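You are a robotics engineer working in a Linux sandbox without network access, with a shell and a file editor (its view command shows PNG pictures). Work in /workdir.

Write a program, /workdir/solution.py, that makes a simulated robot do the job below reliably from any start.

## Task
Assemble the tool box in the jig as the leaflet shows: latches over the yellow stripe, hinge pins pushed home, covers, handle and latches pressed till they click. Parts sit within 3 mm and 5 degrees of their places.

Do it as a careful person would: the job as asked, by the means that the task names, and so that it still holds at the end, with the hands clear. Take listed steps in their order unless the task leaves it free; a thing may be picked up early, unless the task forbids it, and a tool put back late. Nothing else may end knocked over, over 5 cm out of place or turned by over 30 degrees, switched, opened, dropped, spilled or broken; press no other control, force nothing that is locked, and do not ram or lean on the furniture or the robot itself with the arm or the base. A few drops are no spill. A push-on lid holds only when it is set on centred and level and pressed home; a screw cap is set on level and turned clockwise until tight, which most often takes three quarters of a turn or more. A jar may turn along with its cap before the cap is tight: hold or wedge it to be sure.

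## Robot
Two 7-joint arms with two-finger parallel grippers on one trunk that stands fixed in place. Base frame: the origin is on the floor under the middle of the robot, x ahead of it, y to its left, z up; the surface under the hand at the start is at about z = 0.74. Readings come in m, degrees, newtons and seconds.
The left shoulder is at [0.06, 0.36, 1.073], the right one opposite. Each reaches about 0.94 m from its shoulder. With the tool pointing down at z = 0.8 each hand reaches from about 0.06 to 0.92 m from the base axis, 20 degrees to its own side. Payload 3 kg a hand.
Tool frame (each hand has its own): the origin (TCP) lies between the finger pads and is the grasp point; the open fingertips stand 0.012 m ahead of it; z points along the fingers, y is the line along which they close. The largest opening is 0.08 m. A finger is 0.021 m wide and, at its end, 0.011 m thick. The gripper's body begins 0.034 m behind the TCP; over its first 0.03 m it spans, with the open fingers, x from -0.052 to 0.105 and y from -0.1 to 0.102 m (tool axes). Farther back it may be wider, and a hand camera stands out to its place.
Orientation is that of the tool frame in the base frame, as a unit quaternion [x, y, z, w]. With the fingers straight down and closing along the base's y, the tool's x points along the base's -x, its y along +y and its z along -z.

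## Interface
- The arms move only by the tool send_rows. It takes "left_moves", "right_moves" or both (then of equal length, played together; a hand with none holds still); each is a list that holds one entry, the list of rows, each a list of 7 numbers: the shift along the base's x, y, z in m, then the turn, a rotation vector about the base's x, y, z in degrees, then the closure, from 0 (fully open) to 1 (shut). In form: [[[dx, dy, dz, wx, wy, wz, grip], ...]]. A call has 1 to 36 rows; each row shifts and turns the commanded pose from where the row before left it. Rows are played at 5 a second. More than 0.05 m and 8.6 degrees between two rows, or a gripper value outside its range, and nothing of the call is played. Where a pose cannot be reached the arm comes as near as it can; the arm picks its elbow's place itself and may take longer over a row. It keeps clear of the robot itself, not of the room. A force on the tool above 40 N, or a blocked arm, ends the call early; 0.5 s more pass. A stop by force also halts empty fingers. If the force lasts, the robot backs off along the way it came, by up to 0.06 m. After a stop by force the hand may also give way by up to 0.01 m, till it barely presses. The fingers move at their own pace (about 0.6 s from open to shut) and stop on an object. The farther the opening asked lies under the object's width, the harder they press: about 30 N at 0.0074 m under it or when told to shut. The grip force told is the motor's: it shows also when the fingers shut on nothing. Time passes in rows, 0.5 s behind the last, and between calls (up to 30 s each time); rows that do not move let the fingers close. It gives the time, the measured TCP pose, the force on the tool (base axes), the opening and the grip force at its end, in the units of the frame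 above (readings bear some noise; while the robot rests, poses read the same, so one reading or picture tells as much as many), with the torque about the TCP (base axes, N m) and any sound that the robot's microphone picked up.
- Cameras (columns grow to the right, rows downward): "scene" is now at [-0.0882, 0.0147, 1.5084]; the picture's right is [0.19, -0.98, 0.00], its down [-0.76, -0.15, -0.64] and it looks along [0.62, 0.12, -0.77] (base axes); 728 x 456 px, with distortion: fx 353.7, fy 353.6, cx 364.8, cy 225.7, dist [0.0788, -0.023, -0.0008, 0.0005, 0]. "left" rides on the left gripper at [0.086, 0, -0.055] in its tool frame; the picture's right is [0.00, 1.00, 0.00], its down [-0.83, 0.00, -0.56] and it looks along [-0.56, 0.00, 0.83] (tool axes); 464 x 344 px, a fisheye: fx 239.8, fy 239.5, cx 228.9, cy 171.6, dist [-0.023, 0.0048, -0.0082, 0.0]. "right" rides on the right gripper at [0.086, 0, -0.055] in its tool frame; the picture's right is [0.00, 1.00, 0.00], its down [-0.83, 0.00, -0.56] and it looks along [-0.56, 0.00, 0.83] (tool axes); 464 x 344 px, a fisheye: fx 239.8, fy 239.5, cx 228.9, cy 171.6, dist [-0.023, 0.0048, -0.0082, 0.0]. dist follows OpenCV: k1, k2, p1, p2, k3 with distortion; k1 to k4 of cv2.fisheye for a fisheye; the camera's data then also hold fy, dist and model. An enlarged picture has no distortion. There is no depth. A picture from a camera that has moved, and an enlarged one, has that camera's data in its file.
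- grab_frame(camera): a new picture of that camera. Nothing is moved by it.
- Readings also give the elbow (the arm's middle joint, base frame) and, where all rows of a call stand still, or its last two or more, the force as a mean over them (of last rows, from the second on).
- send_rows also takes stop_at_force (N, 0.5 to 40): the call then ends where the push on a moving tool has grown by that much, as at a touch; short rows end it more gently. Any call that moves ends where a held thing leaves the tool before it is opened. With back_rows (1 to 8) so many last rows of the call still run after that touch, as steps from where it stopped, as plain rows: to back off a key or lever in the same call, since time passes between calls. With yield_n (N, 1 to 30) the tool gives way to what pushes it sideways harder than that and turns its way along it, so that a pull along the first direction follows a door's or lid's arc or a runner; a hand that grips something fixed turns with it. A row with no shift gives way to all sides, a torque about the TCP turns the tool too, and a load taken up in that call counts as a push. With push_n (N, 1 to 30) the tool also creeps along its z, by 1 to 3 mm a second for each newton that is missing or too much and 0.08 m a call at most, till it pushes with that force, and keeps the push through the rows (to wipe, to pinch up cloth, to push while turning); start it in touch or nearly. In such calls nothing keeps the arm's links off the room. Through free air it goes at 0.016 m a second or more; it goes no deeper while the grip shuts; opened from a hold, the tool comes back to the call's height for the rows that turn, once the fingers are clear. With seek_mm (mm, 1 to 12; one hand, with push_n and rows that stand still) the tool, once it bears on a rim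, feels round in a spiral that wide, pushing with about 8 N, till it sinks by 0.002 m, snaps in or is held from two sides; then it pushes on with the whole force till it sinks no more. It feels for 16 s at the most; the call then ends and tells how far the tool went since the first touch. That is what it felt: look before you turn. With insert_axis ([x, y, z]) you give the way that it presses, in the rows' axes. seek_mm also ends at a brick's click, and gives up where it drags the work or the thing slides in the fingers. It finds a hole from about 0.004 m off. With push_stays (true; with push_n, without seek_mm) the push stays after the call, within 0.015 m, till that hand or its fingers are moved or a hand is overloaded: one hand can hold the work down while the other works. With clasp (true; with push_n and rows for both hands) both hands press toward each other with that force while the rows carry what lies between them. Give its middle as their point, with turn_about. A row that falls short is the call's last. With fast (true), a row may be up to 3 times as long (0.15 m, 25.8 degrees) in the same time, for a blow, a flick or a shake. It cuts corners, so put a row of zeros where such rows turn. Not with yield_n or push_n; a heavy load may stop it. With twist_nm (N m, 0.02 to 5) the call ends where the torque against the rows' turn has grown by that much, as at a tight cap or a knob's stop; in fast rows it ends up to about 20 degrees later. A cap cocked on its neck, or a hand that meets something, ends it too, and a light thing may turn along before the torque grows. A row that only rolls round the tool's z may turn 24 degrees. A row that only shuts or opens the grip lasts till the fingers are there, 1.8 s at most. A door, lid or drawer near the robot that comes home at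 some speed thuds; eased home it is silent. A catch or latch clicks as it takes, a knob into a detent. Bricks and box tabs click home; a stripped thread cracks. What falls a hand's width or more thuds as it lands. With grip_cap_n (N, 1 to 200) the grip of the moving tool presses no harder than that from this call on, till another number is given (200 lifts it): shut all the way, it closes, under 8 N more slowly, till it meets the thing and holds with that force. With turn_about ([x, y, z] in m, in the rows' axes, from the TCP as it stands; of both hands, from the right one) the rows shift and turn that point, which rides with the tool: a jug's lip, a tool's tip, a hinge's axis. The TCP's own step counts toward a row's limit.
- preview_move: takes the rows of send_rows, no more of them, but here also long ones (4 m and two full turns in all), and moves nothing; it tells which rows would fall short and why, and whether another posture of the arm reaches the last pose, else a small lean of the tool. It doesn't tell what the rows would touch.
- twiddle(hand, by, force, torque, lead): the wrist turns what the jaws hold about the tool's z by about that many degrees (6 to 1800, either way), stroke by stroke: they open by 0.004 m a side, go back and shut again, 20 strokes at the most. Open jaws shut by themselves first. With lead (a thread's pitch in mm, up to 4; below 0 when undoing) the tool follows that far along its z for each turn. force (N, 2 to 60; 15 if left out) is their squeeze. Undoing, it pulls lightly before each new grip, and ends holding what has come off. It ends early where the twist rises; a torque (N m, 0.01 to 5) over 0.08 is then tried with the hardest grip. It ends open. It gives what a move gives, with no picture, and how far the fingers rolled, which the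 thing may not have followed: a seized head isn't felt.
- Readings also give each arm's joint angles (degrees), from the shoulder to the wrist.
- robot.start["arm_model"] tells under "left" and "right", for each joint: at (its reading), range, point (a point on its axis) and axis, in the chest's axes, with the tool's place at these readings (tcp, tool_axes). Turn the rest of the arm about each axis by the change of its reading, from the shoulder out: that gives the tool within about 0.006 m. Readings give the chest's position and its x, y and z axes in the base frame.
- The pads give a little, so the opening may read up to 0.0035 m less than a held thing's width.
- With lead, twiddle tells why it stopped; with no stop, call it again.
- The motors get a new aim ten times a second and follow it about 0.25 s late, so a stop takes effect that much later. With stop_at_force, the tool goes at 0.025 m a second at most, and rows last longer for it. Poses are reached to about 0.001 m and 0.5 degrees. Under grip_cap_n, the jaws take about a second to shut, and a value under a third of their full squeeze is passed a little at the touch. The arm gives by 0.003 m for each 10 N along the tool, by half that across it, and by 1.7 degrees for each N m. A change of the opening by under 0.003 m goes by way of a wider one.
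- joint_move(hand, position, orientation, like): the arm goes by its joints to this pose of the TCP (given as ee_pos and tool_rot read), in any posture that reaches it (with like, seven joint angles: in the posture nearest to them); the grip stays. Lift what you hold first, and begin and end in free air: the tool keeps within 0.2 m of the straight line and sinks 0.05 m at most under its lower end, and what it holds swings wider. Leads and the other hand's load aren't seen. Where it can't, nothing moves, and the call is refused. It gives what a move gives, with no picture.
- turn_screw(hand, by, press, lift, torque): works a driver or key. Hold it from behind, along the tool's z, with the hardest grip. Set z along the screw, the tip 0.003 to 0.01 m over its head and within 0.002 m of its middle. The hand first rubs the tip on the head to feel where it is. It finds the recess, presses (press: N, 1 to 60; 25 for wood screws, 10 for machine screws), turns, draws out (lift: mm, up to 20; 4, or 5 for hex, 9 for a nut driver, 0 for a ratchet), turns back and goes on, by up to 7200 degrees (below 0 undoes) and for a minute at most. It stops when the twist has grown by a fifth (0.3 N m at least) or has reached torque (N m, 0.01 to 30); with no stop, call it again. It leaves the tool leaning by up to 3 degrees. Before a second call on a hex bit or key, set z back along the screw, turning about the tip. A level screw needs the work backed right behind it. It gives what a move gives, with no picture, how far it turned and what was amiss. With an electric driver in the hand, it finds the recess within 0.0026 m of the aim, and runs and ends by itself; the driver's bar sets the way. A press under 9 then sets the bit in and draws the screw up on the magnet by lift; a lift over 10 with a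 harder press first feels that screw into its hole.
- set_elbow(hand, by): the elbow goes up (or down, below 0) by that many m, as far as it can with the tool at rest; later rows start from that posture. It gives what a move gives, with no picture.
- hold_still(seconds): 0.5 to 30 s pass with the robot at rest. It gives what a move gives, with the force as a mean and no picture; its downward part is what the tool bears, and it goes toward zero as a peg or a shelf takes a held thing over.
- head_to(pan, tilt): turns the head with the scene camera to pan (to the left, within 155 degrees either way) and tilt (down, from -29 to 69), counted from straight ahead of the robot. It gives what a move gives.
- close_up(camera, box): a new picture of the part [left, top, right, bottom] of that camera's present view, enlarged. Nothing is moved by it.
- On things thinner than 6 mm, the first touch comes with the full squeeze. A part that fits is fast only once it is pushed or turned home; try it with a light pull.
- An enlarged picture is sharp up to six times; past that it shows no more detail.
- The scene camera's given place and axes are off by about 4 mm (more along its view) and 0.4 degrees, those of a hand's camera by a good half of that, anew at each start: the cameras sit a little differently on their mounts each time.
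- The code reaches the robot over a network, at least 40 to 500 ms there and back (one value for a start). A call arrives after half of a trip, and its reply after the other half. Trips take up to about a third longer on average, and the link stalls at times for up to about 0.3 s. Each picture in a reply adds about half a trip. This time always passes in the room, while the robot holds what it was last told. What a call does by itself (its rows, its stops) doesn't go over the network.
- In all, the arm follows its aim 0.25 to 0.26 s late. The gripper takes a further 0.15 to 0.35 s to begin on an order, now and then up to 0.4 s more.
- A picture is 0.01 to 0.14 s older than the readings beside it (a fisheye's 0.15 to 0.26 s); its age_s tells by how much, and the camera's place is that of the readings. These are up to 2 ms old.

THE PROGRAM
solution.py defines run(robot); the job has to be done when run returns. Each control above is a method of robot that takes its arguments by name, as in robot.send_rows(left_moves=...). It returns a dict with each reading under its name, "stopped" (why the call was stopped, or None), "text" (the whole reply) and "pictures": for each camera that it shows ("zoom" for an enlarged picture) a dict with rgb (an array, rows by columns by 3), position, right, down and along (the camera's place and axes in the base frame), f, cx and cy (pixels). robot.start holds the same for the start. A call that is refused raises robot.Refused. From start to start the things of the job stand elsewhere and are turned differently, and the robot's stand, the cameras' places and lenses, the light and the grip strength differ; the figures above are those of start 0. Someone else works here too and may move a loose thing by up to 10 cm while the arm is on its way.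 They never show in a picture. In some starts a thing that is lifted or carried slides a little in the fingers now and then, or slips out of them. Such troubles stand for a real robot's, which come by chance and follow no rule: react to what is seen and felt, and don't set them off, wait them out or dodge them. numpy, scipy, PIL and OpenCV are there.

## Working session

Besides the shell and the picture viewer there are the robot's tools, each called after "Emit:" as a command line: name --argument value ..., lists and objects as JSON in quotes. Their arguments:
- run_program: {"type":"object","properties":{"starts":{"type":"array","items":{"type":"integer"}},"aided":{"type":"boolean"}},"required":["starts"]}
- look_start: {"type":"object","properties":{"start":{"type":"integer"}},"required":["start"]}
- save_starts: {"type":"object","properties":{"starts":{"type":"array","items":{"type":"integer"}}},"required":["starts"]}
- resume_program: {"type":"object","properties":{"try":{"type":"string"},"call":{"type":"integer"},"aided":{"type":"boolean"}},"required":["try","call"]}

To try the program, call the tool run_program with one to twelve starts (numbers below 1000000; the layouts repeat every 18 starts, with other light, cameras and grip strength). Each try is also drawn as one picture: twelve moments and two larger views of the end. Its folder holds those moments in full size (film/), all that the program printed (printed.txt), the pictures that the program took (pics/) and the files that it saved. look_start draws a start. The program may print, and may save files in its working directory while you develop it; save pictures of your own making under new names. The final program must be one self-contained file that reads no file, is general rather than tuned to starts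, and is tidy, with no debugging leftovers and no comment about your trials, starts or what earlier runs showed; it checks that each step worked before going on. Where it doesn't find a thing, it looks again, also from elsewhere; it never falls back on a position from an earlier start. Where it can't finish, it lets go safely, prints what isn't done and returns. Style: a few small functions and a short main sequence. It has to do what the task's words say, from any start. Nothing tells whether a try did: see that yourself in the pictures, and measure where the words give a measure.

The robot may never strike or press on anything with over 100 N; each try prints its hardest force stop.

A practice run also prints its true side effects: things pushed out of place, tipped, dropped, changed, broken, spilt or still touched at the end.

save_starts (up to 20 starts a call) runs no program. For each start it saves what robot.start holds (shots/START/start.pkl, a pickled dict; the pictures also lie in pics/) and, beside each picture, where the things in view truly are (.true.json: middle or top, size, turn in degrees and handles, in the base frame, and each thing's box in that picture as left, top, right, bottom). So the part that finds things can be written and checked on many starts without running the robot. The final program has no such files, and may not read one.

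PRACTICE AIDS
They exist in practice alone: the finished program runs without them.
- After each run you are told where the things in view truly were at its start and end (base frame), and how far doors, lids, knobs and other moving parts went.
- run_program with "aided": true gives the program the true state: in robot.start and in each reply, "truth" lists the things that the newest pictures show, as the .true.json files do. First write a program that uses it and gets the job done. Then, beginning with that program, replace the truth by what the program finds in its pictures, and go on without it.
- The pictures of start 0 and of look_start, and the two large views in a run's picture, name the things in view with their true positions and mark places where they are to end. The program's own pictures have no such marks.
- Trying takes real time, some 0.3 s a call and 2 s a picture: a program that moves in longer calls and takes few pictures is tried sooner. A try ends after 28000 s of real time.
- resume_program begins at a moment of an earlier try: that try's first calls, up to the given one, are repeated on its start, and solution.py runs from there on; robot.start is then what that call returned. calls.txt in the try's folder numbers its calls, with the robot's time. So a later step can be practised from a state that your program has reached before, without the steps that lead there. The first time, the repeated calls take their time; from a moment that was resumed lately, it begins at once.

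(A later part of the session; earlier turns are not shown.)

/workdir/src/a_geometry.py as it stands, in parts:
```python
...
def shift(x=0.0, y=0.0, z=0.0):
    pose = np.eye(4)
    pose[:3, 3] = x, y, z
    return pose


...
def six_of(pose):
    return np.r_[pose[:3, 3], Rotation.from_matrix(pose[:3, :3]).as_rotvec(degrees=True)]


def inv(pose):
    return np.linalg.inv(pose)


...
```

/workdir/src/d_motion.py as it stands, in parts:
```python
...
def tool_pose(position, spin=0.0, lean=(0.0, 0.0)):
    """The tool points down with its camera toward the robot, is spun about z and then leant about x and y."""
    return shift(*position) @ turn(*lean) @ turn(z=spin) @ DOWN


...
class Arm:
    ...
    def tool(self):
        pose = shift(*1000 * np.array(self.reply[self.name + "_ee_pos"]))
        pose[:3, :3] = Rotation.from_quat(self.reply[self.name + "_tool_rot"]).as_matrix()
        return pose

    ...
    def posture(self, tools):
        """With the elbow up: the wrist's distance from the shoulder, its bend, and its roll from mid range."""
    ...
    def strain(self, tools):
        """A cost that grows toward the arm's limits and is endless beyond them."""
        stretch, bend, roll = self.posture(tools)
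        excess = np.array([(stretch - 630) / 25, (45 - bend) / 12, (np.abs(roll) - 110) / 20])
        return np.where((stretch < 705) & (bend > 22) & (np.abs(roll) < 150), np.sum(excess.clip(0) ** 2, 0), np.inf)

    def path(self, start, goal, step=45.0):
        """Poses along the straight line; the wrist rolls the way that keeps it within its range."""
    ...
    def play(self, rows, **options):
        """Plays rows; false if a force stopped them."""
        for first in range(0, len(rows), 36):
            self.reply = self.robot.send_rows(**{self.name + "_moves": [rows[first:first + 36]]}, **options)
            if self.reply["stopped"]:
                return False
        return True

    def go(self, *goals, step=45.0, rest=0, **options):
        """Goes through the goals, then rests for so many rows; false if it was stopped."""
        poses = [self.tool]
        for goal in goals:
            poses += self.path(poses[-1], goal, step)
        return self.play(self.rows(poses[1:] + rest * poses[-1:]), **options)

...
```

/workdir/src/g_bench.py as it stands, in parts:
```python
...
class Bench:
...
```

```bash
cd /workdir && cat dev/x_trace.py dev/build.py dev/lib.py dev/lg.sh dev/fits.py dev/tune.py; cat /tmp/t.py /tmp/p.py /tmp/b.py; nproc; free -g
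```

```text
# ---- development tracing (not part of the final program)
import time, pickle, traceback, os
np.set_printoptions(precision=1, suppress=True, linewidth=220)
DEV = {'calls': 0, 't': 0.0, 'pic': 0, 'bench': None, 't0': time.time(), 'robot': None}
NAMES = {id(v): k for k, v in list(globals().items()) if isinstance(v, Model)}
NAMES.update({id(v): k for k, v in CUPS.items()})
def log(*a):
    with open('log.txt', 'a') as f: print('%3d %6.1f' % (DEV['calls'], DEV['t']), *a, file=f)
def _short(x):
    if isinstance(x, Thing): return '%s@%s' % (NAMES[id(x.model)], x.middle.round())
    if isinstance(x, (Arm, Kind)): return x.name
    if isinstance(x, Hold):
        t = x.pose @ x.grip.tool; s, l = spin_and_lean(t)
        return 'Hold(%s c%.1f w%.0f at %s spin %d lean %s post %s)' % (x.arm.name, x.cost, x.grip.width, t[:3, 3].round(), s, l.round(), np.round(x.arm.posture(t)))
    if isinstance(x, Way): return 'Way(%s meet %s)' % (_short(x.put), None if x.meeting is None else six_of(x.meeting).round())
    if isinstance(x, np.ndarray) and x.shape == (4, 4): return str(six_of(x).round())
    if isinstance(x, (Bench, list)) or callable(x): return ''
    return str(x)
class Spy:
    def __init__(s, robot): s.r, s.start, s.Refused = robot, robot.start, robot.Refused
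    def __getattr__(s, name):
        def call(**k):
            r = getattr(s.r, name)(**k); DEV['calls'] += 1; DEV['t'] = r.get('t', DEV['t'])
            DEV['reply'] = r
            if name == 'send_rows':
                h = 'left' if 'left_moves' in k else 'right'
                odd = [l for l in r['text'].split('\n') if not l.startswith(('t:', 'left_', 'right_', 'chest', 'head', 'stops so far', 'stopped', 'left joints', 'right joints'))]
                if r['stopped'] or odd or DEV.get('all'):
                    log('   !', h, (r['stopped'] or '').replace('the force on the tool changed by as much as was asked', 'TOUCH').split(';')[0][:120], odd, 'at', np.array(r[h + '_ee_pos']) * 1000, 'F', r[h + '_force'], 'w', round(r[h + '_width'] * 1000, 1))
            return r
        return call
def _wrap(name):
    inner = globals()[name]
    def f(*a, **k):
        log(name, *[_short(x) for x in a]); return inner(*a, **k)
    globals()[name] = f
for _n in DEV.get('wrap', 'pick set_down hand_over insert push_home set_aside in_the_way'.split()): _wrap(_n)
_fit = fit
def fit(model, pose, views, spread, others=(), frame=None):
    r = _fit(model, pose, views, spread, others, frame)
    if views[0].tool is not None:
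        fr = pose @ shift(*model.middle) if frame is None else frame
        log('   fit', NAMES[id(model)], 'pic', getattr(views[0], 'n', '?'), 'd', six_of(inv(fr) @ r.pose @ inv(pose) @ fr), 'q %.2f %.2f' % r[1:], 'mid', place_of(r.pose, model.middle), 'yaw %.1f' % yaw_of(r.pose))
        if hasattr(views[0], 'n'):
            with open('fits.pkl', 'ab') as f:
                pickle.dump((views[0].n, NAMES[id(model)], pose, spread, [(NAMES.get(id(m), 'hand'), p) for m, p in others], frame, r.pose, views[0].pose, views[0].tool, views[0].opening, views[0].f), f)
    return r
_look = Arm.look
def look(self, points):
    v = _look(self, points); v.n = DEV['pic'] = DEV['calls']
    return v
Arm.look = look
_settle = Arm.settle
def settle(self, goal, within=0.5):
    e0, n = six_of(inv(self.tool) @ goal), DEV['calls']; _settle(self, goal, within)
    with open('settle.txt', 'a') as f: print(n, self.name, DEV['calls'] - n, e0, six_of(inv(self.tool) @ goal).round(2).tolist(), file=f)
Arm.settle = settle
_close_on = close_on
def close_on(arm, part, grip):
    try: _close_on(arm, part, grip)
    finally: log('   closed', round(arm.opening, 1), 'of', grip.width, 'F', arm.force)
_let_go = let_go
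def let_go(bench, arm, *a):
    p = arm.tool @ arm.hold
    log('   let go', six_of(inv(bench.named['jig'].pose) @ p), 'F', arm.force); _let_go(bench, arm, *a)
_calibrate = calibrate
def calibrate(bench):
    old = [a.mount for a in bench.arms]; _calibrate(bench)
    log('calibrated', [(six_of(inv(m) @ a.mount).round(2).tolist(), round(a.zoom, 4)) for m, a in zip(old, bench.arms)], six_of(bench.named['jig'].pose).round(2).tolist())
def dump(bench, tag):
    state = dict(things=[(NAMES[id(t.model)], t.pose, t.kind and t.kind.name, t.loose) for t in bench.things],
                 named={k: bench.things.index(t) for k, t in bench.named.items()}, fix=bench.head_fix, extent=bench.extent,
                 arms=[(a.mount, a.zoom, a.asked) for a in bench.arms], calls=DEV['calls'], start={**bench.robot.start, 'text': '', 'pictures': {k: {**v, 'rgb': np.shape(v['rgb'])} for k, v in bench.robot.start['pictures'].items()}}, tools=[a.tool for a in bench.arms])
    with open('states.pkl', 'ab') as f: pickle.dump((tag, state), f)
_assemble = assemble
def assemble(bench, kind, parent, slot):
    log('=== assemble', kind.name, slot[:3, 3], 'real %d' % (time.time() - DEV['t0'])); dump(bench, kind.name)
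    _assemble(bench, kind, parent, slot)
_prepare = prepare
def prepare(bench):
    _prepare(bench); dump(bench, 'prepared')
def restore(robot, state):
    start = dict(state['start']); start['pictures'] = {k: {**v, 'rgb': np.zeros(v['rgb'], 'u1')} for k, v in start['pictures'].items()}
    now = {k: v for k, v in robot.start.items() if k != 'pictures'}
    robot.start = start; b = Bench(robot)
    for nm, p, k, loose in state['things']: b.add(CUPS[nm] if nm in CUPS else globals()[nm], p, KINDS.get(k)).loose = loose
    b.named = {k: b.things[i] for k, i in state['named'].items()}; b.head_fix, b.extent = state['fix'], state['extent']
    for a, (m, z, asked) in zip(b.arms, state['arms']):
        a.mount, a.zoom, a.asked = m, z, asked
        if 'left_ee_pos' in now: a.reply = now
    DEV['calls'] = state['calls']
    return b
_run = run
def run(robot):
    try: _run(Spy(robot))
    except Exception as e:
        log(traceback.format_exc()[-900:]); print('EXC', DEV['calls'], repr(e))
    log('END real %d' % (time.time() - DEV['t0']))
"""build.py [extra files]: concatenates src/*.py (+ extras) into solution.py"""
import glob,sys
fs=sorted(glob.glob('/workdir/src/*.py'))+sys.argv[1:]
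open('/workdir/solution.py','w').write(''.join(open(f).read() for f in fs))
import os; os.environ['OPENBLAS_NUM_THREADS']='1'
import glob as _g, pickle, json, time, sys
for _f in sorted(_g.glob('/workdir/src/*.py')): exec(compile(open(_f).read(),_f,'exec'))
np.set_printoptions(precision=2,suppress=True,linewidth=200)
class Fake:
    def __init__(s,n): s.start=pickle.load(open(f'/workdir/shots/{n}/start.pkl','rb'))
def pic(f):
    c=json.load(open(f[:-3]+'json')); c['rgb']=cv2.imread(f)[...,::-1].copy(); return c
def zooms(d): return [pic(f) for f in sorted(_g.glob(f'/workdir/runs/{d}/pics/*zoom.png'))]
def truth(n):
    out={}
    for c in ('scene','left','right'):
        for t in json.load(open(f'/workdir/shots/{n%18}/pics/000_{c}.true.json'))['things']: out[t['name'],tuple(t['centre'])]=t
    return list(out.values())
def draw(v,items,others=(),im=None):
    im=np.clip(v.rgb,0,255).astype('u1').copy() if im is None else im
    for m,T in items:
        e=Edges(v,m,T,[o for o in others if o[1] is not T]+list(hand_in(v)),2)
        if not len(e.kind): continue
        for p,k,o in zip(e.pixels,e.kind,e.matched()):
            cv2.circle(im,tuple(np.rint(p*16).astype(int)),12,((0,255,255) if k==2 else (0,0,255)) if o else (255,0,255),-1,cv2.LINE_AA,4)
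    return im
def save(ims,cols,f='/workdir/pics/m.png',rot=False):
    ims=[i[::-1,::-1] if rot else i for i in ims]
    while len(ims)%cols: ims.append(ims[0]*0)
    cv2.imwrite(f,np.vstack([np.hstack(ims[i:i+cols]) for i in range(0,len(ims),cols)])[...,::-1])
if 'hand_in' not in globals():
    def hand_in(v): return []
#!/bin/bash
# lg.sh run [from-call] : condensed log
awk -v a=${2:-0} -v b=${3:-99999} '$1+0>=a && $1+0<=b' /workdir/runs/$1*/log.txt | grep -v "^ *File\|^    [a-z~^ ]\|Traceback\|^$" | sed -e 's/stopped in row/row/; s/ ([a-z]* hand)//; s/the force on the tool changed by as much as was asked.*com[a-z ]*/TOUCH/; s/  */ /g; s/\[ /[/g; s/ \]/]/g; s/\. / /g; s/\.\]/]/g' | cut -c1-${W:-200}
"""fits.py run pic[:model] ... : draws logged fits (prior pose in a second tile with -p)"""
exec(open('/workdir/dev/lib.py').read())
def model_of(nm): return CUPS[nm] if nm in CUPS else globals()[nm]
def load_fits(run):
    import glob
    d=glob.glob(f'/workdir/runs/{run}*')[0]; out=[]
    with open(d+'/fits.pkl','rb') as f:
        while True:
            try: out.append(pickle.load(f))
            except EOFError: break
    calls=[l for l in open(d+'/calls.txt') if l.strip() and l.split()[0].rstrip(':.').isdigit()]
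    zs=sorted(glob.glob(d+'/pics/*zoom.png'),key=lambda f:int(os.path.basename(f).split('_')[0]))
    ns=[int(l.split()[0].rstrip(':.')) for l in calls if 'close_up' in l]
    return out,dict(zip(ns[-len(zs):],zs)),(ns[-len(zs)] if zs else 0)
def case(rec,pics,off=0):
    n,nm,prior,spread,others,frame,res,cam,tool,op,f=rec
    p=pic(pics[n+off]); v=View(p,cam,tool,op,f/p['f'])
    return v,model_of(nm),prior,spread,[(model_of(m) if m!='hand' else hand_model(40),q) for m,q in others],frame,res
if __name__=='__main__':
    recs,pics,_=load_fits(sys.argv[1]); ims=[]
    off=0
    for a in sys.argv[2:]:
        n=int(a.split(':')[0]); rs=[r for r in recs if r[0]==n and (':' not in a or r[1]==a.split(':')[1])]
        im=None
        for r in {r[1]:r for r in rs}.values():
            v,m,prior,sp,oth,fr,res=case(r,pics,off); im=draw(v,[(m,res)],oth,im)
        ims.append(im)
    save(ims,min(4,len(ims)),rot=True)
import sys; _A=sys.argv; sys.argv=sys.argv[:1]
exec(open('/workdir/dev/fits.py').read().split("if __name__")[0])
sys.argv=_A
def cases(run,name,ns=None):
    recs,pics,_=load_fits(run); d={}
    for r in recs:
        if r[1]==name and (ns is None or r[0] in ns): d[r[0]]=r
    return {n:case(r,pics) for n,r in d.items()}
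def tune(build,p0,groups,sig=1.0,rounds=(3,2,1.5,1.5)):
    """groups: list of (pose, spread, [(view, others)])"""
    keys=list(p0); p=np.array([p0[k] for k in keys],float); poses=[g[0] for g in groups]; tot=np.zeros((len(groups),6))
    for blur in rounds:
        m=build(**dict(zip(keys,p))); ms=[build(**dict(zip(keys,p+0.01*e))) for e in np.eye(len(p))]
        n=len(p)+6*len(groups); H=np.zeros((n,n)); g=np.zeros(n)
        H[:len(p),:len(p)]=np.eye(len(p))/sig**2; g[:len(p)]=-(p-list(p0.values()))/sig**2; q=[]
        for i,(pose,spread,vs) in enumerate(groups):
            at=pose@nudge(tot[i]); sl=slice(len(p)+6*i,len(p)+6*i+6); sp=np.array(spread,float)
            H[sl,sl]+=np.diag(sp**-2); g[sl]-=tot[i]/sp**2
            for v,oth in vs:
                e=Edges(v,m,at,list(oth)+hand_in(v),2.5); eye=place_of(inv(at),v.pose[:3,3])
                off,w=e.trust(blur*max(1,e.scale/4)); w=w/max(1,(e.scale/3)**2); J=np.zeros((len(off),n)); J[:,sl]=e.slopes(at)
                for k,mk in enumerate(ms):
                    if len(mk.marks)==len(m.marks): J[:,k]=e.moved(place_of(at,mk.edge_points(eye,e.chosen)[0]))/0.01
                H+=J.T@(J*w[:,None]); g+=J.T@(off*w); q.append(e.matched().mean())
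        d=np.linalg.solve(H,g); p+=d[:len(p)]; tot+=d[len(p):].reshape(-1,6)
    sd=np.sqrt(np.diag(np.linalg.inv(H)))
    print(' '.join(f'{k}={v:.2f}±{s:.2f}' for k,v,s in zip(keys,p,sd)),'q',np.round(np.mean(q),2)); print(tot.round(2).tolist())
    return build(**dict(zip(keys,p))),[g[0]@nudge(t) for g,t in zip(groups,tot)]
exec(open('/workdir/dev/lib.py').read())
J={0:(615,100),1:(765,100),2:(615,0),3:(715,0),4:(615,-50),5:(665,0),6:(665,-50),7:(615,50),8:(765,0)}
ims=[]; out={}
names={id(v):k for k,v in globals().items() if isinstance(v,Model)}; names.update({id(v):k for k,v in CUPS.items()})
for s in map(int,sys.argv[1:]):
    z=zooms(f'009_start{s}'); V=[View(p,camera_pose(p)) for p in z][:4]; v=V[0]
    t=time.time(); b=Bench(Fake(s))
    def calibrate(b):
        for th in b.things[:3]: th.pose=shift(*J[s],752)@turn(z=-90)
    find_station(b,V); first_survey(b,V)
    ims.append(draw(v,b.around(),b.around())[0:330])
    fix=shift(*J[s],752)@turn(z=-90)@inv(b.named['jig'].pose)
    T=truth(s); line='fix %s'%(place_of(b.head_fix,(*J[s],752))-(*J[s],752))
    for th in b.things: th.pose=fix@th.pose
    out[s]=[(names[id(th.model)],th.pose,th.kind and th.kind.name) for th in b.things]
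    for th in b.things[3:]:
        name=th.kind.name.split()[-1] if th.kind else names[id(th.model)]; c=th.middle; p=th.pose
        tt=[x for x in T if name in x['name'].split()[-1]]
        if tt:
            x=min(tt,key=lambda x:np.linalg.norm(np.array(x['centre'][:2])*1000-c[:2])); e='%d,%d'%(np.linalg.norm(np.array(x['centre'][:2])*1000-c[:2]),wrap((yaw_of(p)-x['yaw'])*(1 if name in('body','lid','latch') else 2)))
        else: e='%d,%d,%d'%(*(p[:2,3]-J[s]),yaw_of(p))
        line+=' %s[%s]'%(name[:5],e)
    print(s,round(time.time()-t),line)
save([i[:,40:690] for i in ims],3,'/workdir/pics/s%s.png'%sys.argv[1])
pickle.dump(out,open('/tmp/benches%s.pkl'%sys.argv[1],'wb'))
exec(open('/workdir/dev/lib.py').read())
B={**pickle.load(open('/tmp/benches0.pkl','rb')),**pickle.load(open('/tmp/benches5.pkl','rb'))}
def bench_of(n):
    b=Bench(Fake(n))
    if n in B:
        for nm,p,k in B[n]: b.add(CUPS[nm] if nm in CUPS else globals()[nm],p,KINDS.get(k))
    else:
        T=truth(n); d=[t for t in T if t['name']=='divider']
        j=shift(round(d[0]['centre'][0]*1000+177),round(np.mean([t['centre'][1] for t in d])*1000-165),0)
        for nm,p,k in B[0]:
            if k in(None,'pin','divider'): b.add(globals()[nm],j@shift(-615,-100)@p,KINDS.get(k))
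        c=0
        for t in sorted(T,key=lambda t:t['centre'][0]):
            k={'body':'body','lid':'lid','cup':'cup','holder':'holder','cover':'cover','latch':'latch'}.get(t['name'].split()[-1])
            if not k: continue
            if k=='cup': k=('yellow cup','red cup')[c//2]; c+=1
            K=KINDS[k]; p=turn(z=t['yaw'])@resting(K.model,K.rests)[0]
            b.add(K.model,shift(*np.array(t['centre'][:2])*1000-place_of(p,K.model.middle)[:2])@p,K)
    b.named['jig']=b.things[0]
    sp=place_of(inv(b.named['jig'].pose),np.vstack([t.corners for t in b.things]))[:,:2]; b.extent=np.array([sp.min(0),np.minimum(sp.max(0),(np.inf,200))])
    return b
def desc(h):
    t=h.pose@h.grip.tool; sp,le=spin_and_lean(t)
    return '%s%.0f(%d,%d,%d)'%(h.arm.name[0],h.cost,np.linalg.norm(le),h.arm.posture(t)[0],h.arm.posture(t)[2])
if __name__=='__main__':
  for n in map(int,sys.argv[1:]):
    b=bench_of(n); line=f'{n}:'; t0=time.time()
    for name,par,slot in STEPS:
        K=KINDS[name]; place=b.named[par].pose@slot
        for p in shut_in(b,BODY if name=='body' else FINISHED_BOX) if name in('body','lid') else ():
            r=plan_aside(b,p)[0]; line+=f' [{name}: {p.kind.name} {(p.middle-b.named["jig"].pose[:3,3])[:2].round()} '+(f'{r.cost:.0f}@{r.way.put.pose[:2,3].round()}]' if r.pick else 'NONE]')
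            if r.pick: p.pose=r.way.put.pose
        for rep in range(4):
            parts=[t for t in b.of_kind(K) if t.loose]
            if not parts: break
            r,part=plan(b,parts,place)
            if not np.isfinite(r.cost) and (p:=in_the_way(b,parts)):
                r=plan_aside(b,p)[0]; line+=f' [blocker {p.kind.name} {r.cost:.0f}]'
                if r.pick: p.pose=r.way.put.pose
                continue
            if not np.isfinite(r.cost): line+=f' {name[:3]}:NONE(picks {[len(picks(b,p,b.around(p))) for p in parts]} puts {len(puts(b,part,place))})'; break
            if r.cost>(12 if name in('pin','latch') else 8): line+=f' {name[:3]}:{desc(r.pick)}'+('~' if r.way.meeting is not None else '>')+desc(r.way.put)+('@%d,%d'%tuple(r.way.put.pose[:2,3]) if r.stopover else '')+'=%d'%r.cost
            if not r.stopover: break
            part.pose=r.way.put.pose
        if parts:
            part.pose=place; part.loose=False; b.named[name]=part
            if K.pushes:
                h=cheapest(holds(b,K.pushes,[place@t for t in K.twins],b.around(part)).values())
                if h is None or h.cost>4: line+=' push:'+(desc(h) if h else 'NONE')
    print(line,'t=%d'%(time.time()-t0),flush=True)
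exec(open('/workdir/dev/tune.py').read())
def build(hx,hy,h,wall,taper,rim,ly0,ly1,lz,l0,l1,l2,l3,cy,cz,rz,ry,r0,r1):
    solids = tray(hx, hy, (0, h), wall, taper,rim)
    for s in SIDES:
        solids += [block((s * a, s * b), (ly0, ly1), (58.5, lz)) for a,b in ((l0,l1),(l2,l3))]
        solids += [block((s * 57, s * 93), (-65, cy), (49, cz), bevel=0.8)]
        solids += [block((s * 43 + k * r0, s * 43 + k * r1), (t * 62.5, t * ry), (2.5, rz)) for k, t in CORNERS]
    return Model(solids,'dark',4)
G=[]
for run in('012_start0','012_start5'):
    c=cases(run,'BODY'); ns=sorted(c); print(ns)
    def lev(p,z): return shift(*p[:2,3],z)@turn(z=yaw_of(p))
    G.append((lev(c[ns[0]][6],740),(2,2,.1,.02,.02,1),[(c[ns[0]][0],c[ns[0]][4])]))
    G.append((lev(c[ns[-4]][6],752),(2,2,.1,.02,.02,1),[(c[n][0],c[n][4]) for n in ns[-4:-1]]))
m,P=tune(build,dict(hx=130,hy=65,h=68,wall=2.5,taper=1,rim=1,ly0=65.5,ly1=82.6,lz=89,l0=87,l1=97,l2=115,l3=125,cy=-74.5,cz=53,rz=45,ry=57.3,r0=1.8,r1=4.9),G)
for p in P: print(six_of(p))
ims=[draw(v,[(m,p)],o) for g,p in zip(G,P) for v,o in g[2][:2]]
save([cv2.resize(i,None,fx=1.5,fy=1.5) for i in ims],3,rot=True)
for run in('012_start0','012_start5'):
    for n,(v,mm,prior,sp,oth,fr,res) in cases(run,'DIVIDER').items():
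        r=fit(mm,prior,[v],sp,oth,fr); print(n,place_of(prior,mm.middle),place_of(res,mm.middle),place_of(r.pose,mm.middle),r[1:])
2
               total        used        free      shared  buff/cache   available
Mem:               3           0           3           0           0           3
Swap:              0           0           0
```

View /workdir/start0/pics/000_scene.png

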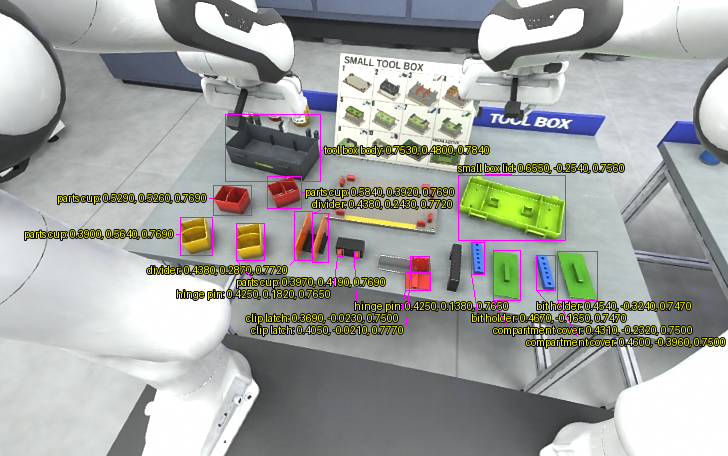

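```bash
cd /workdir && W=230 dev/lg.sh 013_start0 18; cat runs/013_start0/settle.txt; ls runs/013_start0; tail -25 runs/013_start0/calls.txt | cut -c1-200
```

```text
 19 44.4 fit JIG pic 19 d [-3.8 -7.4 0.3 0 0 -0.2] q 0.97 0.81 mid [617.1 99.2 761.3] yaw -90.0
 21 47.9 fit JIG pic 21 d [-2.7 -7.5 0.6 0.1 -0.1 -0.2] q 0.97 0.83 mid [616.9 98.1 761.6] yaw -90.0
 23 52.9 fit JIG pic 23 d [-6 -6.7 0.5 -0 0 -0.2] q 0.97 0.88 mid [617.7 101.4 761.5] yaw -90.0
 24 60.1 calibrated [([3.79, -1.27, -2.67, 0.13, -0.09, -0.28], np.float64(1.0014)), ([2.2, 0.23, 0.79, -0.06, 0.07, -0.01], np.float64(1.0))] [615.09, 100.1, 752.16, -0.01, -0.0, -89.92]
 24 60.1 === assemble body [0 0 0] real 96
 26 92.4 fit BODY pic 26 d [1 1.2 0.1 0.3 0.1 -0.3] q 0.80 0.69 mid [753.4 480.7 784.6] yaw -99.4
 26 92.4 pick BODY@[753 481 785] Hold(left c3.9 w2 at [686 489 802] spin -99 lean [12 -2] post [546 32 -46])
 33 105.8 closed 2.9 of 2.5 F [-0.2 -0.5 -0.4]
 35 108.8 insert Hold(left c0.4 w2 at [552 98 814] spin -89 lean [12 0] post [496 39 -1]) JIG@[615 100 761] [0 0 0 0 0 0]
 38 114.3 fit BODY pic 38 d [-1.8 0.5 4.7 0.8 -0.4 -0] q 0.88 0.61 mid [620.4 100.6 821.3] yaw -89.4
 38 114.3 fit JIG pic 38 d [-0.2 0.2 -0 0 0 0.1] q 0.76 0.67 mid [615.3 100.3 761.1] yaw -89.9
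 43 122.7 ! left row 6: TOUCH [] at [552.1 99 832] F [-0.1, -1.0, -1.5] w 2.9
 45 124.7 fit BODY pic 45 d [-0 -0 0.2 -0.1 0.4 0] q 0.91 0.66 mid [619.6 101.6 826.1] yaw -89.9
 45 124.7 fit JIG pic 45 d [0.3 -0.1 -0 0 -0 0.1] q 0.79 0.62 mid [615 99.8 761.1] yaw -89.9
 50 133.7 ! left row 7: TOUCH [] at [551.2 98.5 820.4] F [-1.4, 0.7, -1.7] w 2.9
 50 133.7 let go [0.6 0.2 1.2 0 -0.1 0.1] F [-1.4 0.7 -1.7]
 54 138.6 fit BODY pic 54 d [0.2 -0.1 0.3 -0.4 0.3 -0.2] q 0.90 0.82 mid [619.2 99.4 798.2] yaw -90.0
 54 138.6 === assemble divider [-43 0 2.5] real 152
 57 153.9 fit DIVIDER pic 57 d [0.2 0.6 -0.4 0.1 -0.1 -0.1] q 0.91 0.81 mid [437.3 287.2 771.6] yaw -89.9
 59 157.1 fit DIVIDER pic 59 d [0.3 0.1 -0.2 0 -0.1 0.2] q 0.73 0.71 mid [437.7 243.2 771.8] yaw -89.9
 59 157.1 pick DIVIDER@[438 243 772] Hold(right c0.7 w3 at [435 243 797] spin -179 lean [0 -12] post [608 36 62])
 66 168.7 closed 2.3 of 3 F [0.1 -0.9 -0.3]
 68 171.9 insert Hold(right c0.6 w3 at [613 142 809] spin 179 lean [0 -12] post [634 38 82]) BODY@[619 99 798] [-43 0 2 0 0 0]
 71 176.1 fit DIVIDER pic 71 d [0.2 -0.1 0 -0.2 -0.8 0.1] q 0.86 0.83 mid [614.7 142.1 860.1] yaw 90.2
 71 176.1 fit BODY pic 71 d [1.3 -1.1 -0.5 -0 -0.1 0.1] q 0.59 0.57 mid [618 98.2 797.6] yaw -89.9
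 76 187.4 ! right row 19: TOUCH [] at [612.3 141.9 808.4] F [0.5, 1.3, 0.5] w 2.3
 76 187.4 let go [-41.9 -0.8 3.7 -0.1 0.3 179.8] F [0.5 1.3 0.5]
 80 192.3 fit DIVIDER pic 80 d [0.1 0.2 0.3 0.1 -0.3 0.2] q 0.83 0.62 mid [614.1 142.1 784.1] yaw 90.1
 80 192.3 === assemble divider [43 0 2.5] real 196
 82 196.2 fit DIVIDER pic 82 d [0 0.1 -0.1 0 0 -0.1] q 0.80 0.84 mid [437.3 287.3 771.5] yaw -90.0
 82 196.2 pick DIVIDER@[437 287 772] Hold(right c0.6 w3 at [435 287 796] spin -179 lean [0 -12] post [645 42 62])
 88 206.2 closed 2.3 of 3 F [0.2 -0.2 0.1]
 90 209.2 insert Hold(right c0.6 w3 at [617 55 809] spin 0 lean [0 12] post [646 61 -75]) BODY@[618 98 798] [43 0 2 0 0 0]
 92 217.3 ! right row 1: the held thing left the tool [] at [616 58.4 888.7] F [-0.4, 0.5, -0.3] w 0.0
 93 217.3 fit DIVIDER pic 93 d [1.3 0.3 0.6 -0.1 -1.7 0.3] q 0.43 0.18 mid [612.6 58.7 863.4] yaw -90.2
 93 217.3 fit BODY pic 93 d [-1.3 -0.1 -0.4 -0 0 0] q 0.47 0.48 mid [617.9 99.5 797.2] yaw -89.9
 98 227.8 ! right row 17: TOUCH [] at [619.2 57.5 826.2] F [-0.3, 0.0, -0.3] w 0.0
100 231.4 fit DIVIDER pic 100 d [0.9 0.3 0.1 -0.3 -0.2 0.5] q 0.37 0.45 mid [612.5 54.5 860.2] yaw -90.7
100 231.4 fit DIVIDER pic 100 d [-1.5 0.2 -1.4 -0.3 0.1 0.7] q 0.37 0.18 mid [615.1 54.2 861.1] yaw -90.9
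100 231.4 ^^^^
100 231.4 END real 226
26 left 1 [0.8 0.4 2.6 0.  0.5 0.6] [-0.88, 0.21, 0.19, -0.1, 0.05, 0.04]
28 left 4 [ 0.5 -0.5  1.  -0.1  0.1  0. ] [-0.71, -0.42, -0.12, -0.1, 0.05, 0.04]
38 left 4 [ 0.  -1.5 -0.5 -0.8  0.5  0.3] [-0.24, -0.14, 0.3, -0.03, 0.26, -0.07]
45 left 4 [-2.2 -0.5  3.1 -0.1  0.  -0. ] [-0.6, -0.34, -0.0, 0.03, 0.25, -0.01]
59 right 1 [-1.2 -1.6 -0.1  0.3 -0.  -0. ] [-0.41, 0.28, -0.91, 0.3, 0.01, -0.03]
61 right 4 [ 1.1  0.4  0.7 -0.3  0.1 -0.2] [-0.61, 0.58, -0.46, -0.14, 0.12, -0.2]
71 right 4 [-1.6  1.   4.2  0.   0.8  0.2] [-0.28, -0.42, 0.46, -0.1, 0.13, 0.16]
82 right 3 [ 1.2 -1.6  5.9  0.2  0.1  0. ] [-0.13, 0.14, -1.02, -0.26, 0.08, -0.15]
86 right 1 [-1.   0.9 -1.8  0.2 -0.   0. ] [0.05, -0.35, 0.08, 0.18, -0.03, 0.01]
93 right 4 [-4.1 -2.3  7.6  0.   1.6 -0.3] [0.26, 0.39, -0.24, 0.15, -0.21, -0.24]
calls.txt
film
film.png
fits.pkl
log.txt
pics
printed.txt
settle.txt
solution.py
states.pkl
76 187.4 s send_rows
77 189.1 s send_rows
78 190.6 s send_rows
79 192.3 s send_rows
80 192.7 s close_up
81 196.2 s send_rows
82 196.6 s close_up
83 198.5 s send_rows
84 199.8 s send_rows
85 201.1 s send_rows
86 203.6 s send_rows
87 204.9 s send_rows
88 206.2 s send_rows
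89 207.7 s send_rows
90 209.2 s send_rows
91 216.2 s send_rows
92 217.3 s send_rows
93 217.7 s close_up
94 219.7 s send_rows
95 221.0 s send_rows
96 222.3 s send_rows
97 223.6 s send_rows
98 227.8 s send_rows
99 231.4 s send_rows
100 231.8 s close_up
```

```bash
cd /workdir && cat > dev/x_servo.py <<'EOF'


def run(robot):
    np.set_printoptions(precision=2, suppress=True, linewidth=200)
    b = Bench(robot); rng = np.random.default_rng(1)
    f = open('log.txt', 'w')
    l, r = b.arms
    l.go(l.home)
    for i in range(12):
        goal = tool_pose((rng.uniform(500, 760), rng.uniform(-300, 100), 900), rng.choice([0, -90, 180, 90]) , (0, rng.choice([0, -12])))
        if not np.isfinite(r.strain(goal)): continue
        def err(g): return np.r_[r.tool[:3, 3] - g[:3, 3], six_of(r.tool @ inv(g))[3:]]
        print(i, np.round(r.posture(goal)), file=f)
        r.go(shift(z=60) @ goal, shift(z=14) @ goal, rest=2); print('  travel', err(shift(z=14) @ goal), file=f)
        for d, rest in ((10, 0), (7, 0), (4, 0), (2, 0), (0, 0)):
            t = r.reply['t']
            r.go(shift(z=d) @ goal, step=4, rest=rest); print('  d', d, err(shift(z=d) @ goal), round(r.reply['t'] - t, 1), file=f)
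        r.go(r.tool, rest=3); print('  rest', err(goal), file=f)
        r.go(shift(z=-8) @ goal, step=4, stop_at_force=6); print('  -8', err(shift(z=-8) @ goal), file=f)
        r.go(shift(z=-50) @ goal, step=4, stop_at_force=6); print('  -50', err(shift(z=-50) @ goal), file=f)
        r.go(shift(z=60) @ goal)
    print(r.reply['text'], file=f)
    print([k for k in r.reply], file=f)
EOF
python dev/build.py dev/x_servo.py
```

```text
(no output)
```

Emit:
run_program --starts '[0]'

```text
start 0: the program ran to its end; ended at 143 s after 81 calls; force stops 0; side effects: none; picture: runs/014_start0/film.png
truly, at the start (base frame, m): tool box body middle [0.753, 0.48, 0.784], turned -99.0 degrees; small box lid middle [0.655, -0.254, 0.756], turned -103.0 degrees; divider middle [0.438, 0.287, 0.772], turned -90.0 degrees; divider middle [0.438, 0.243, 0.772], turned -90.0 degrees; parts cup middle [0.39, 0.564, 0.769], turned -149.0 degrees; parts cup middle [0.397, 0.419, 0.769], turned 24.0 degrees; parts cup middle [0.529, 0.526, 0.769], turned -91.0 degrees; parts cup middle [0.584, 0.392, 0.769], turned -51.0 degrees; hinge pin middle [0.425, 0.182, 0.765], turned -90.0 degrees; bit holder middle [0.454, -0.324, 0.747], turned -85.0 degrees; hinge pin middle [0.425, 0.138, 0.765], turned -90.0 degrees; bit holder middle [0.467, -0.165, 0.747], turned -86.0 degrees; compartment cover middle [0.431, -0.232, 0.75], turned -92.0 degrees; clip latch middle [0.369, -0.023, 0.75], turned -176.0 degrees; compartment cover middle [0.46, -0.396, 0.75], turned 94.0 degrees; clip latch middle [0.405, -0.021, 0.777], turned -90.0 degrees
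truly, at the end (base frame, m): tool box body middle [0.753, 0.48, 0.784], turned -99.0 degrees; small box lid middle [0.655, -0.254, 0.756], turned -103.0 degrees; divider middle [0.438, 0.287, 0.772], turned -90.0 degrees; divider middle [0.438, 0.243, 0.772], turned -90.0 degrees; parts cup middle [0.39, 0.564, 0.769], turned -149.0 degrees; parts cup middle [0.397, 0.419, 0.769], turned 24.0 degrees; parts cup middle [0.529, 0.526, 0.769], turned -91.0 degrees; parts cup middle [0.584, 0.392, 0.769], turned -51.0 degrees; hinge pin middle [0.425, 0.182, 0.765], turned -90.0 degrees; bit holder middle [0.454, -0.324, 0.747], turned -85.0 degrees; hinge pin middle [0.425, 0.138, 0.765], turned -90.0 degrees; bit holder middle [0.467, -0.165, 0.747], turned -86.0 degrees; compartment cover middle [0.431, -0.232, 0.75], turned -92.0 degrees; clip latch middle [0.369, -0.023, 0.75], turned -176.0 degrees; compartment cover middle [0.46, -0.396, 0.75], turned 94.0 degrees; clip latch middle [0.405, -0.021, 0.777], turned -90.0 degrees
```

```bash
cd /workdir && sed 's/  */ /g' runs/014_start0/log.txt | cut -c1-260
```

```text
0 [636. 56. -83.]
 travel [-1.37 1.61 2.4 0. 0. 0. ]
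 d 10 [ 0.83 -1.59 -1.9 0. 0. 0. ] 1.4
 d 7 [-0.57 0.31 0.6 0. 0. 0. ] 1.1
 d 4 [ 1.23 -0.39 -0.2 0. 0. 0. ] 1.1
 d 2 [-0.07 0.81 0.4 0. 0. 0. ] 1.1
 d 0 [-0.27 -0.59 0.1 0. 0. 0. ] 1.2
 rest [-0.37 -0.69 0.1 0. 0. 0. ]
 -8 [ 0.83 -0.39 -1.5 0. 0. 0. ]
 -50 [0.93 0.31 0.3 0. 0. 0. ]
1 [624. 54. 30.]
 travel [ 3.35 -3.13 2.2 -0. -0.16 0.16]
 d 10 [-0.95 1.17 -1.2 -0. -0.16 0.16] 1.2
 d 7 [ 0.15 0.37 -0.4 -0.16 0.49 -0.49] 1.1
 d 4 [-0.45 0.57 -0.5 0.08 -0.08 0.16] 1.1
 d 2 [-0.65 -0.83 0.6 0.08 -0.08 0.16] 1.1
 d 0 [ 0.15 0.37 -0.2 0.08 -0.08 0.16] 1.1
 rest [ 0.15 0.37 -0.2 0.08 -0.08 0.16]
 -8 [ 1.05 -0.23 -0.7 -0. -0.16 -0.4 ]
 -50 [-0.75 0.97 -0.1 -0. -0. 0.16]
2 [566. 34. 110.]
 travel [ 1.5 1.92 -0.9 -0.13 0.07 0.1 ]
 d 10 [ 0.1 -0.58 0.5 -0.13 0.18 0.1 ] 1.1
 d 7 [-0.6 1.02 0.6 0.05 -0.29 -0.46] 1.1
 d 4 [-1.3 -0.48 -0.9 -0.01 -0.29 0.11] 1.2
 d 2 [ 0.4 0.12 0.5 -0.01 0.18 0.11] 1.1
 d 0 [-0.4 -0.18 -0.3 -0.13 0.18 0.1 ] 1.1
 rest [-0.2 -0.28 -0.2 -0.13 0.07 0.1 ]
 -8 [0.5 0.82 1. 0.34 0.18 0.04]
 -50 [-1.6 0.72 0.2 0.11 -0.4 0.01]
3 [458. 28. -9.]
 travel [0.33 1.19 0.6 0.08 0.22 0.01]
 d 10 [-0.57 0.19 0.3 0.16 -0.18 0.02] 1.3
 d 7 [-0.27 -0.11 -0.9 -0.4 0.06 -0.04] 1.1
 d 4 [ 0.73 -0.11 0.5 0.24 0.06 0.03] 1.1
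 d 2 [-0.27 -0.41 -1.1 0.24 0.06 0.03] 1.0
 d 0 [ 0.53 -0.31 -0.2 -0.15 0.15 -0.1 ] 1.1
 rest [ 0.53 -0.21 0. -0.16 -0.02 -0.02]
 -8 [-0.47 0.19 -0.7 -0.16 -0.02 -0.02]
 -50 [ 0.83 -0.71 0.1 -0.16 -0.02 -0.02]
4 [559. 47. -81.]
 travel [ 0.57 0.93 -1.1 -0.23 0.34 -0.11]
 d 10 [-0.73 0.83 0.3 0.34 -0.23 -0.11] 1.0
 d 7 [ 0.17 0.53 -0.3 -0.11 -0.23 0.34] 1.1
 d 4 [ 0.47 -1.07 1.4 -0.23 0.34 -0.23] 1.2
 d 2 [ 0.07 0.33 -0.9 0.34 -0.11 -0.23] 1.1
 d 0 [ 0.67 0.33 0.2 -0.23 0.23 0.34] 1.3
 rest [ 0.67 0.33 0. -0.23 0.23 0.34]
 -8 [-0.63 0.13 -0.5 -0.23 -0.11 -0.23]
 -50 [-0.63 0.33 -0.1 0.11 0. 0.23]
5 [ 483. 40. -147.]
 travel [-2.21 1.78 4.2 0. -0.16 -0.4 ]
 d 10 [-0.01 -1.02 -2.3 0. 0. 0.16] 1.5
 d 7 [-0.31 0.08 -0.4 0.08 -0.08 0.16] 1.1
 d 4 [ 0.69 -0.42 0.6 0. 0.16 -0.16] 1.0
 d 2 [-0.91 -0.62 -0.7 0. 0.32 -0.08] 1.1
 d 0 [-0.11 0.38 -0.2 0.08 -0.24 -0.16] 1.3
 rest [-0.11 0.48 -0.2 0.08 -0.24 -0.16]
 -8 [-0.71 0.58 -0.1 0. -0.16 0.4 ]
 -50 [ 0.09 -1.82 -0.4 0.08 -0.08 -0.16]
7 [449. 25. -83.]
 travel [-0.31 -3.18 -3.9 -0.01 -0.4 0.11]
 d 10 [ 0.19 -0.08 0.3 -0.11 0.07 -0.01] 1.1
 d 7 [-0.11 -0.28 1. -0.13 0.07 0.1 ] 1.1
 d 4 [ 0.49 1.22 0.1 -0.13 0.07 0.1 ] 1.3
 d 2 [-0.01 -0.38 -0.9 0.26 0.07 -0.32] 1.1
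 d 0 [ 0.59 -0.38 -0.4 0.22 0.07 0.14] 1.1
 rest [ 0.69 -0.38 -0.3 0.22 0.07 0.14]
 -8 [-0.31 0.22 -0.4 -0.24 0.07 0.09]
 -50 [ 0.09 0.02 0.8 -0.22 -0.29 -0.14]
11 [586. 37. 12.]
 travel [-2.64 0.6 -0.4 -0.15 -0.01 -0.1 ]
 d 10 [ 1.36 0.5 0. 0.05 -0.1 0.33] 1.2
 d 7 [ 0.86 -0.2 -0.4 0.11 -0.26 -0.31] 1.1
 d 4 [-0.34 -0. 0.4 -0.03 0.31 0.24] 1.1
 d 2 [ 0.66 -0.1 -0.1 0.11 -0.09 -0.23] 1.1
 d 0 [-0.04 0.2 0.4 -0.03 -0.02 0.32] 1.1
 rest [ 0.16 -0.2 0.4 0.14 -0.01 0.26]
 -8 [-0.44 -0. 0.4 -0.39 -0.1 -0.2 ]
 -50 [0.06 0.2 0.7 0.06 0.07 0.25]
t: 142.6
left_ee_pos: [0.3793, 0.5358, 1.1296]
left_tool_rot: [-0.174, 0.985, 0.002, 0.001]
left_force: [0.1, 0.1, -0.1]
left_torque: [-0.01, -0.02, 0.01]
left_width: 0.08
left_grasp_force: 0.1
left_joint angles: [-16.0, -35.8, -10.8, 143.4, -6.8, 72.0, -2.6]
left_elbow: [-0.0593, 0.3437, 1.3774]
right_ee_pos: [0.7026, -0.0545, 0.9585]
right_tool_rot: [-0.702, 0.705, -0.073, 0.074]
right_force: [-0.5, 1.0, 0.0]
right_torque: [-0.01, 0.01, 0.04]
right_width: 0.0799
right_grasp_force: 0.1
right_joint angles: [7.0, 31.8, 22.4, 95.9, -23.7, 45.5, -49.1]
right_elbow: [0.2862, -0.2982, 1.3024]
right joints allow a turn about the tool's z of: [210.0, -170.0]
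chest position: [0.0001, -0.0001, 1.0729]
chest axes: [[1.0, 0.0, -0.0001], [0.0, 1.0, -0.0001], [0.0001, 0.0001, 1.0]]
head pan, tilt: [10.9, 50.6]
['stopped', 'text', 't', 'left_ee_pos', 'left_tool_rot', 'left_force', 'left_torque', 'left_width', 'left_grasp_force', 'left_joint angles', 'left_elbow', 'right_ee_pos', 'right_tool_rot', 'right_force', 'right_torque', 'right_width', 'right_grasp_force', 'rig
```

```bash
cd /workdir && cat > dev/x_servo.py <<'EOF'


def run(robot):
    np.set_printoptions(precision=1, suppress=True, linewidth=200)
    b = Bench(robot); rng = np.random.default_rng(1)
    f = open('log.txt', 'w')
    l, r = b.arms
    l.go(l.home)
    cmd = [r.tool]
    def go(*goals, step=45, rest=0, **o):
        poses = [cmd[0]]
        for g in goals: poses += r.path(poses[-1], g, step)
        poses += rest * poses[-1:]
        steps = np.diff(np.round([p[:3, 3] for p in poses], 1), axis=0) / 1000
        rows = [[*map(float, s), *map(float, six_of(a @ inv(b_))[3:]), 0.0] for s, b_, a in zip(steps, poses, poses[1:])]
        r.play(rows, **o); cmd[0] = goals[-1]
        return np.r_[r.tool[:3, 3] - cmd[0][:3, 3], six_of(r.tool @ inv(cmd[0]))[3:]]
    for i in range(9):
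        goal = tool_pose((rng.uniform(500, 760), rng.uniform(-300, 100), 900), rng.choice([0, -90, 180, 90]) , (0, rng.choice([0, -12])))
        if not np.isfinite(r.strain(goal)): continue
        print(i, np.round(r.posture(goal)), file=f)
        print('  travel', go(shift(z=60) @ goal, shift(z=14) @ goal, rest=2), 'rest', go(shift(z=14) @ goal, rest=4), file=f)
        print('  ', *[go(shift(z=d) @ goal, step=4)[:3] for d in (10, 7, 4, 2, 0)], file=f)
        print('  ', *[go(shift(z=d) @ goal, step=4, stop_at_force=6)[:3] for d in (-8, -20, -50)], file=f)
        print('  x', *[go(shift(d, 0, -50) @ goal, step=4)[:3] for d in (0.5, 1, 1.5, 1, 0.5, 0)], file=f)
        go(shift(z=60) @ goal)
EOF
python dev/build.py dev/x_servo.py
```

```text
(no output)
```

Emit:
run_program --starts '[0]'

```text
start 0: the program ran to its end; ended at 182 s after 120 calls; force stops 0; side effects: none; picture: runs/015_start0/film.png
truly, at the start (base frame, m): tool box body middle [0.753, 0.48, 0.784], turned -99.0 degrees; small box lid middle [0.655, -0.254, 0.756], turned -103.0 degrees; divider middle [0.438, 0.287, 0.772], turned -90.0 degrees; divider middle [0.438, 0.243, 0.772], turned -90.0 degrees; parts cup middle [0.39, 0.564, 0.769], turned -149.0 degrees; parts cup middle [0.397, 0.419, 0.769], turned 24.0 degrees; parts cup middle [0.529, 0.526, 0.769], turned -91.0 degrees; parts cup middle [0.584, 0.392, 0.769], turned -51.0 degrees; hinge pin middle [0.425, 0.182, 0.765], turned -90.0 degrees; bit holder middle [0.454, -0.324, 0.747], turned -85.0 degrees; hinge pin middle [0.425, 0.138, 0.765], turned -90.0 degrees; bit holder middle [0.467, -0.165, 0.747], turned -86.0 degrees; compartment cover middle [0.431, -0.232, 0.75], turned -92.0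 degrees; clip latch middle [0.369, -0.023, 0.75], turned -176.0 degrees; compartment cover middle [0.46, -0.396, 0.75], turned 94.0 degrees; clip latch middle [0.405, -0.021, 0.777], turned -90.0 degrees
truly, at the end (base frame, m): tool box body middle [0.753, 0.48, 0.784], turned -99.0 degrees; small box lid middle [0.655, -0.254, 0.756], turned -103.0 degrees; divider middle [0.438, 0.287, 0.772], turned -90.0 degrees; divider middle [0.438, 0.243, 0.772], turned -90.0 degrees; parts cup middle [0.39, 0.564, 0.769], turned -149.0 degrees; parts cup middle [0.397, 0.419, 0.769], turned 24.0 degrees; parts cup middle [0.529, 0.526, 0.769], turned -91.0 degrees; parts cup middle [0.584, 0.392, 0.769], turned -51.0 degrees; hinge pin middle [0.425, 0.182, 0.765], turned -90.0 degrees; bit holder middle [0.454, -0.324, 0.747], turned -85.0 degrees; hinge pin middle [0.425, 0.138, 0.765], turned -90.0 degrees; bit holder middle [0.467, -0.165, 0.747], turned -86.0 degrees; compartment cover middle [0.431, -0.232, 0.75], turned -92.0 degrees; clip latch middle [0.369, -0.023, 0.75], turned -176.0 degrees; compartment cover middle [0.46, -0.396, 0.75], turned 94.0 degrees; clip latch middle [0.405, -0.021, 0.777], turned -90.0 degrees
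```

```bash
cd /workdir && sed 's/  */ /g' runs/015_start0/log.txt | cut -c1-260
```

```text
0 [636. 56. -83.]
 travel [-1.9 1.3 2.1 0. 0. 0. ] rest [-2. 1.2 2.2 0. 0. 0. ]
 [-0.7 0.3 1.5] [0.1 0.7 1. ] [0.9 0.7 1.2] [-0.1 0.4 1.3] [0.6 0.7 0.5]
 [ 0.6 0.8 -0.5] [-0.3 0.2 0.5] [ 0.2 -0.3 -0.4]
 x [-0.2 -0.3 -0.3] [-0.7 -0.2 -0.3] [-0.8 -0.1 0.3] [-0.2 -0.1 -0.5] [-0.7 -0.1 0.7] [-0.1 -0.1 0.6]
1 [624. 54. 30.]
 travel [-0.2 1.2 -0.2 -0. 0. -0.2] rest [-0.2 1.1 0. -0. -0.2 -0.2]
 [ 0.2 -0.1 -0.8] [-0. -0. 0.2] [ 0.8 -0.3 -0.3] [ 0.9 -0.2 0.6] [-0.2 0.4 -0.1]
 [-0.3 0.2 -0.9] [-0.2 0.4 -0.2] [0.8 0.8 0.3]
 x [1.1 0.9 0.5] [0.7 0.9 0.5] [1.5 0.1 0.4] [ 0.8 -0.2 0.5] [0.2 0.6 0.4] [0.7 0.5 0.4]
2 [566. 34. 110.]
 travel [ 0.2 -0.5 -0.6 -0.2 -0. -0.1] rest [ 0.2 -0.5 -0.5 -0.2 -0. -0.1]
 [0.2 0.3 0. ] [ 0.1 0.3 -0.1] [-0.9 0.1 -0.2] [0.4 0.3 0.5] [-0.7 -1.1 0.7]
 [ 0.2 0.4 -0.6] [ 0.5 -0.4 1.6] [-0.3 0.1 0. ]
 x [0.2 0. 0. ] [-0.2 0. 0.1] [0.1 0.4 0. ] [ 0.1 -1.2 0.5] [-0.6 -0.5 0.5] [-0.2 -0.5 0.4]
3 [458. 28. -9.]
 travel [-3.6 3.7 3. 0.2 -0. 0. ] rest [-3.7 3.6 3. 0.2 -0. 0. ]
 [-1.5 1.9 1.5] [-1.6 1.3 1.1] [-1.4 1.2 0.7] [-1.6 1.2 -0.4] [-1.7 1.1 -0.5]
 [-0.4 -0.1 0.5] [0.1 1. 1.2] [-0.3 -0.8 0.3]
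 x [ 0.6 -0.5 0.6] [ 0. -0.5 0.5] [-0.6 0.2 0.3] [0. 0.2 0.3] [ 0. -0.6 -0.2] [ 0.4 -0.5 -0.3]
4 [559. 47. -81.]
 travel [ 1. 1.5 -1.8 -0.1 -0.1 0.1] rest [ 1. 1.4 -1.8 -0.1 -0.1 0.1]
 [ 0.3 0.3 -0.2] [ 0.2 0.1 -0.1] [ 0.5 0.3 -0.3] [ 0.4 0.5 -0.9] [ 0.7 -0.9 0.3]
 [ 0.2 -1.4 -0.7] [ 0.6 -0.3 -0.6] [ 0.7 -0.1 0.6]
 x [ 0.3 -0.1 0.6] [-0.2 -0.1 0.6] [0.5 0.1 0.7] [-0.3 -0.3 0.4] [0.5 1.1 0.6] [-0. -0.4 0.3]
5 [ 483. 40. -147.]
 travel [ 0.3 0.9 -0.4 0. -0.2 0.2] rest [ 0.2 0.9 -0.3 0. -0.2 0.2]
 [-0.2 -0.3 -0.3] [ 0.1 -0.1 -0.1] [-0. -0.3 0.4] [-0.1 -0.2 0.4] [ 0.6 -0. -0.3]
 [ 0.6 -0. 0.5] [-1.8 0.5 -0.5] [ 0.8 -0.4 0.9]
 x [ 0.3 -0.1 -0.2] [-0.2 -0.1 -0.1] [ 0.5 -1. -0.2] [ 0.2 -0.3 -0.5] [ 0.5 0.2 -0.5] [-0.7 -0.2 -0.1]
7 [449. 25. -83.]
 travel [-0.9 1.1 -0.2 -0. -0. 0.1] rest [-1. 1. -0.1 -0. -0. 0.1]
 [-0.2 -0.3 -0.1] [-0.1 -0.3 0.5] [1.1 0. 0.4] [0.9 0. 0.6] [-0.2 -0.4 0.7]
 [-0. -0.4 1. ] [0.3 0.5 1.4] [-1.4 0.1 -0.5]
 x [-0.8 0.2 -0.4] [ 0.2 0.5 -1.2] [-0.4 0.6 -1. ] [ 0.1 0.6 -1.1] [-0.1 -0.8 -0.3] [ 0.3 -0.8 -0.3]
```

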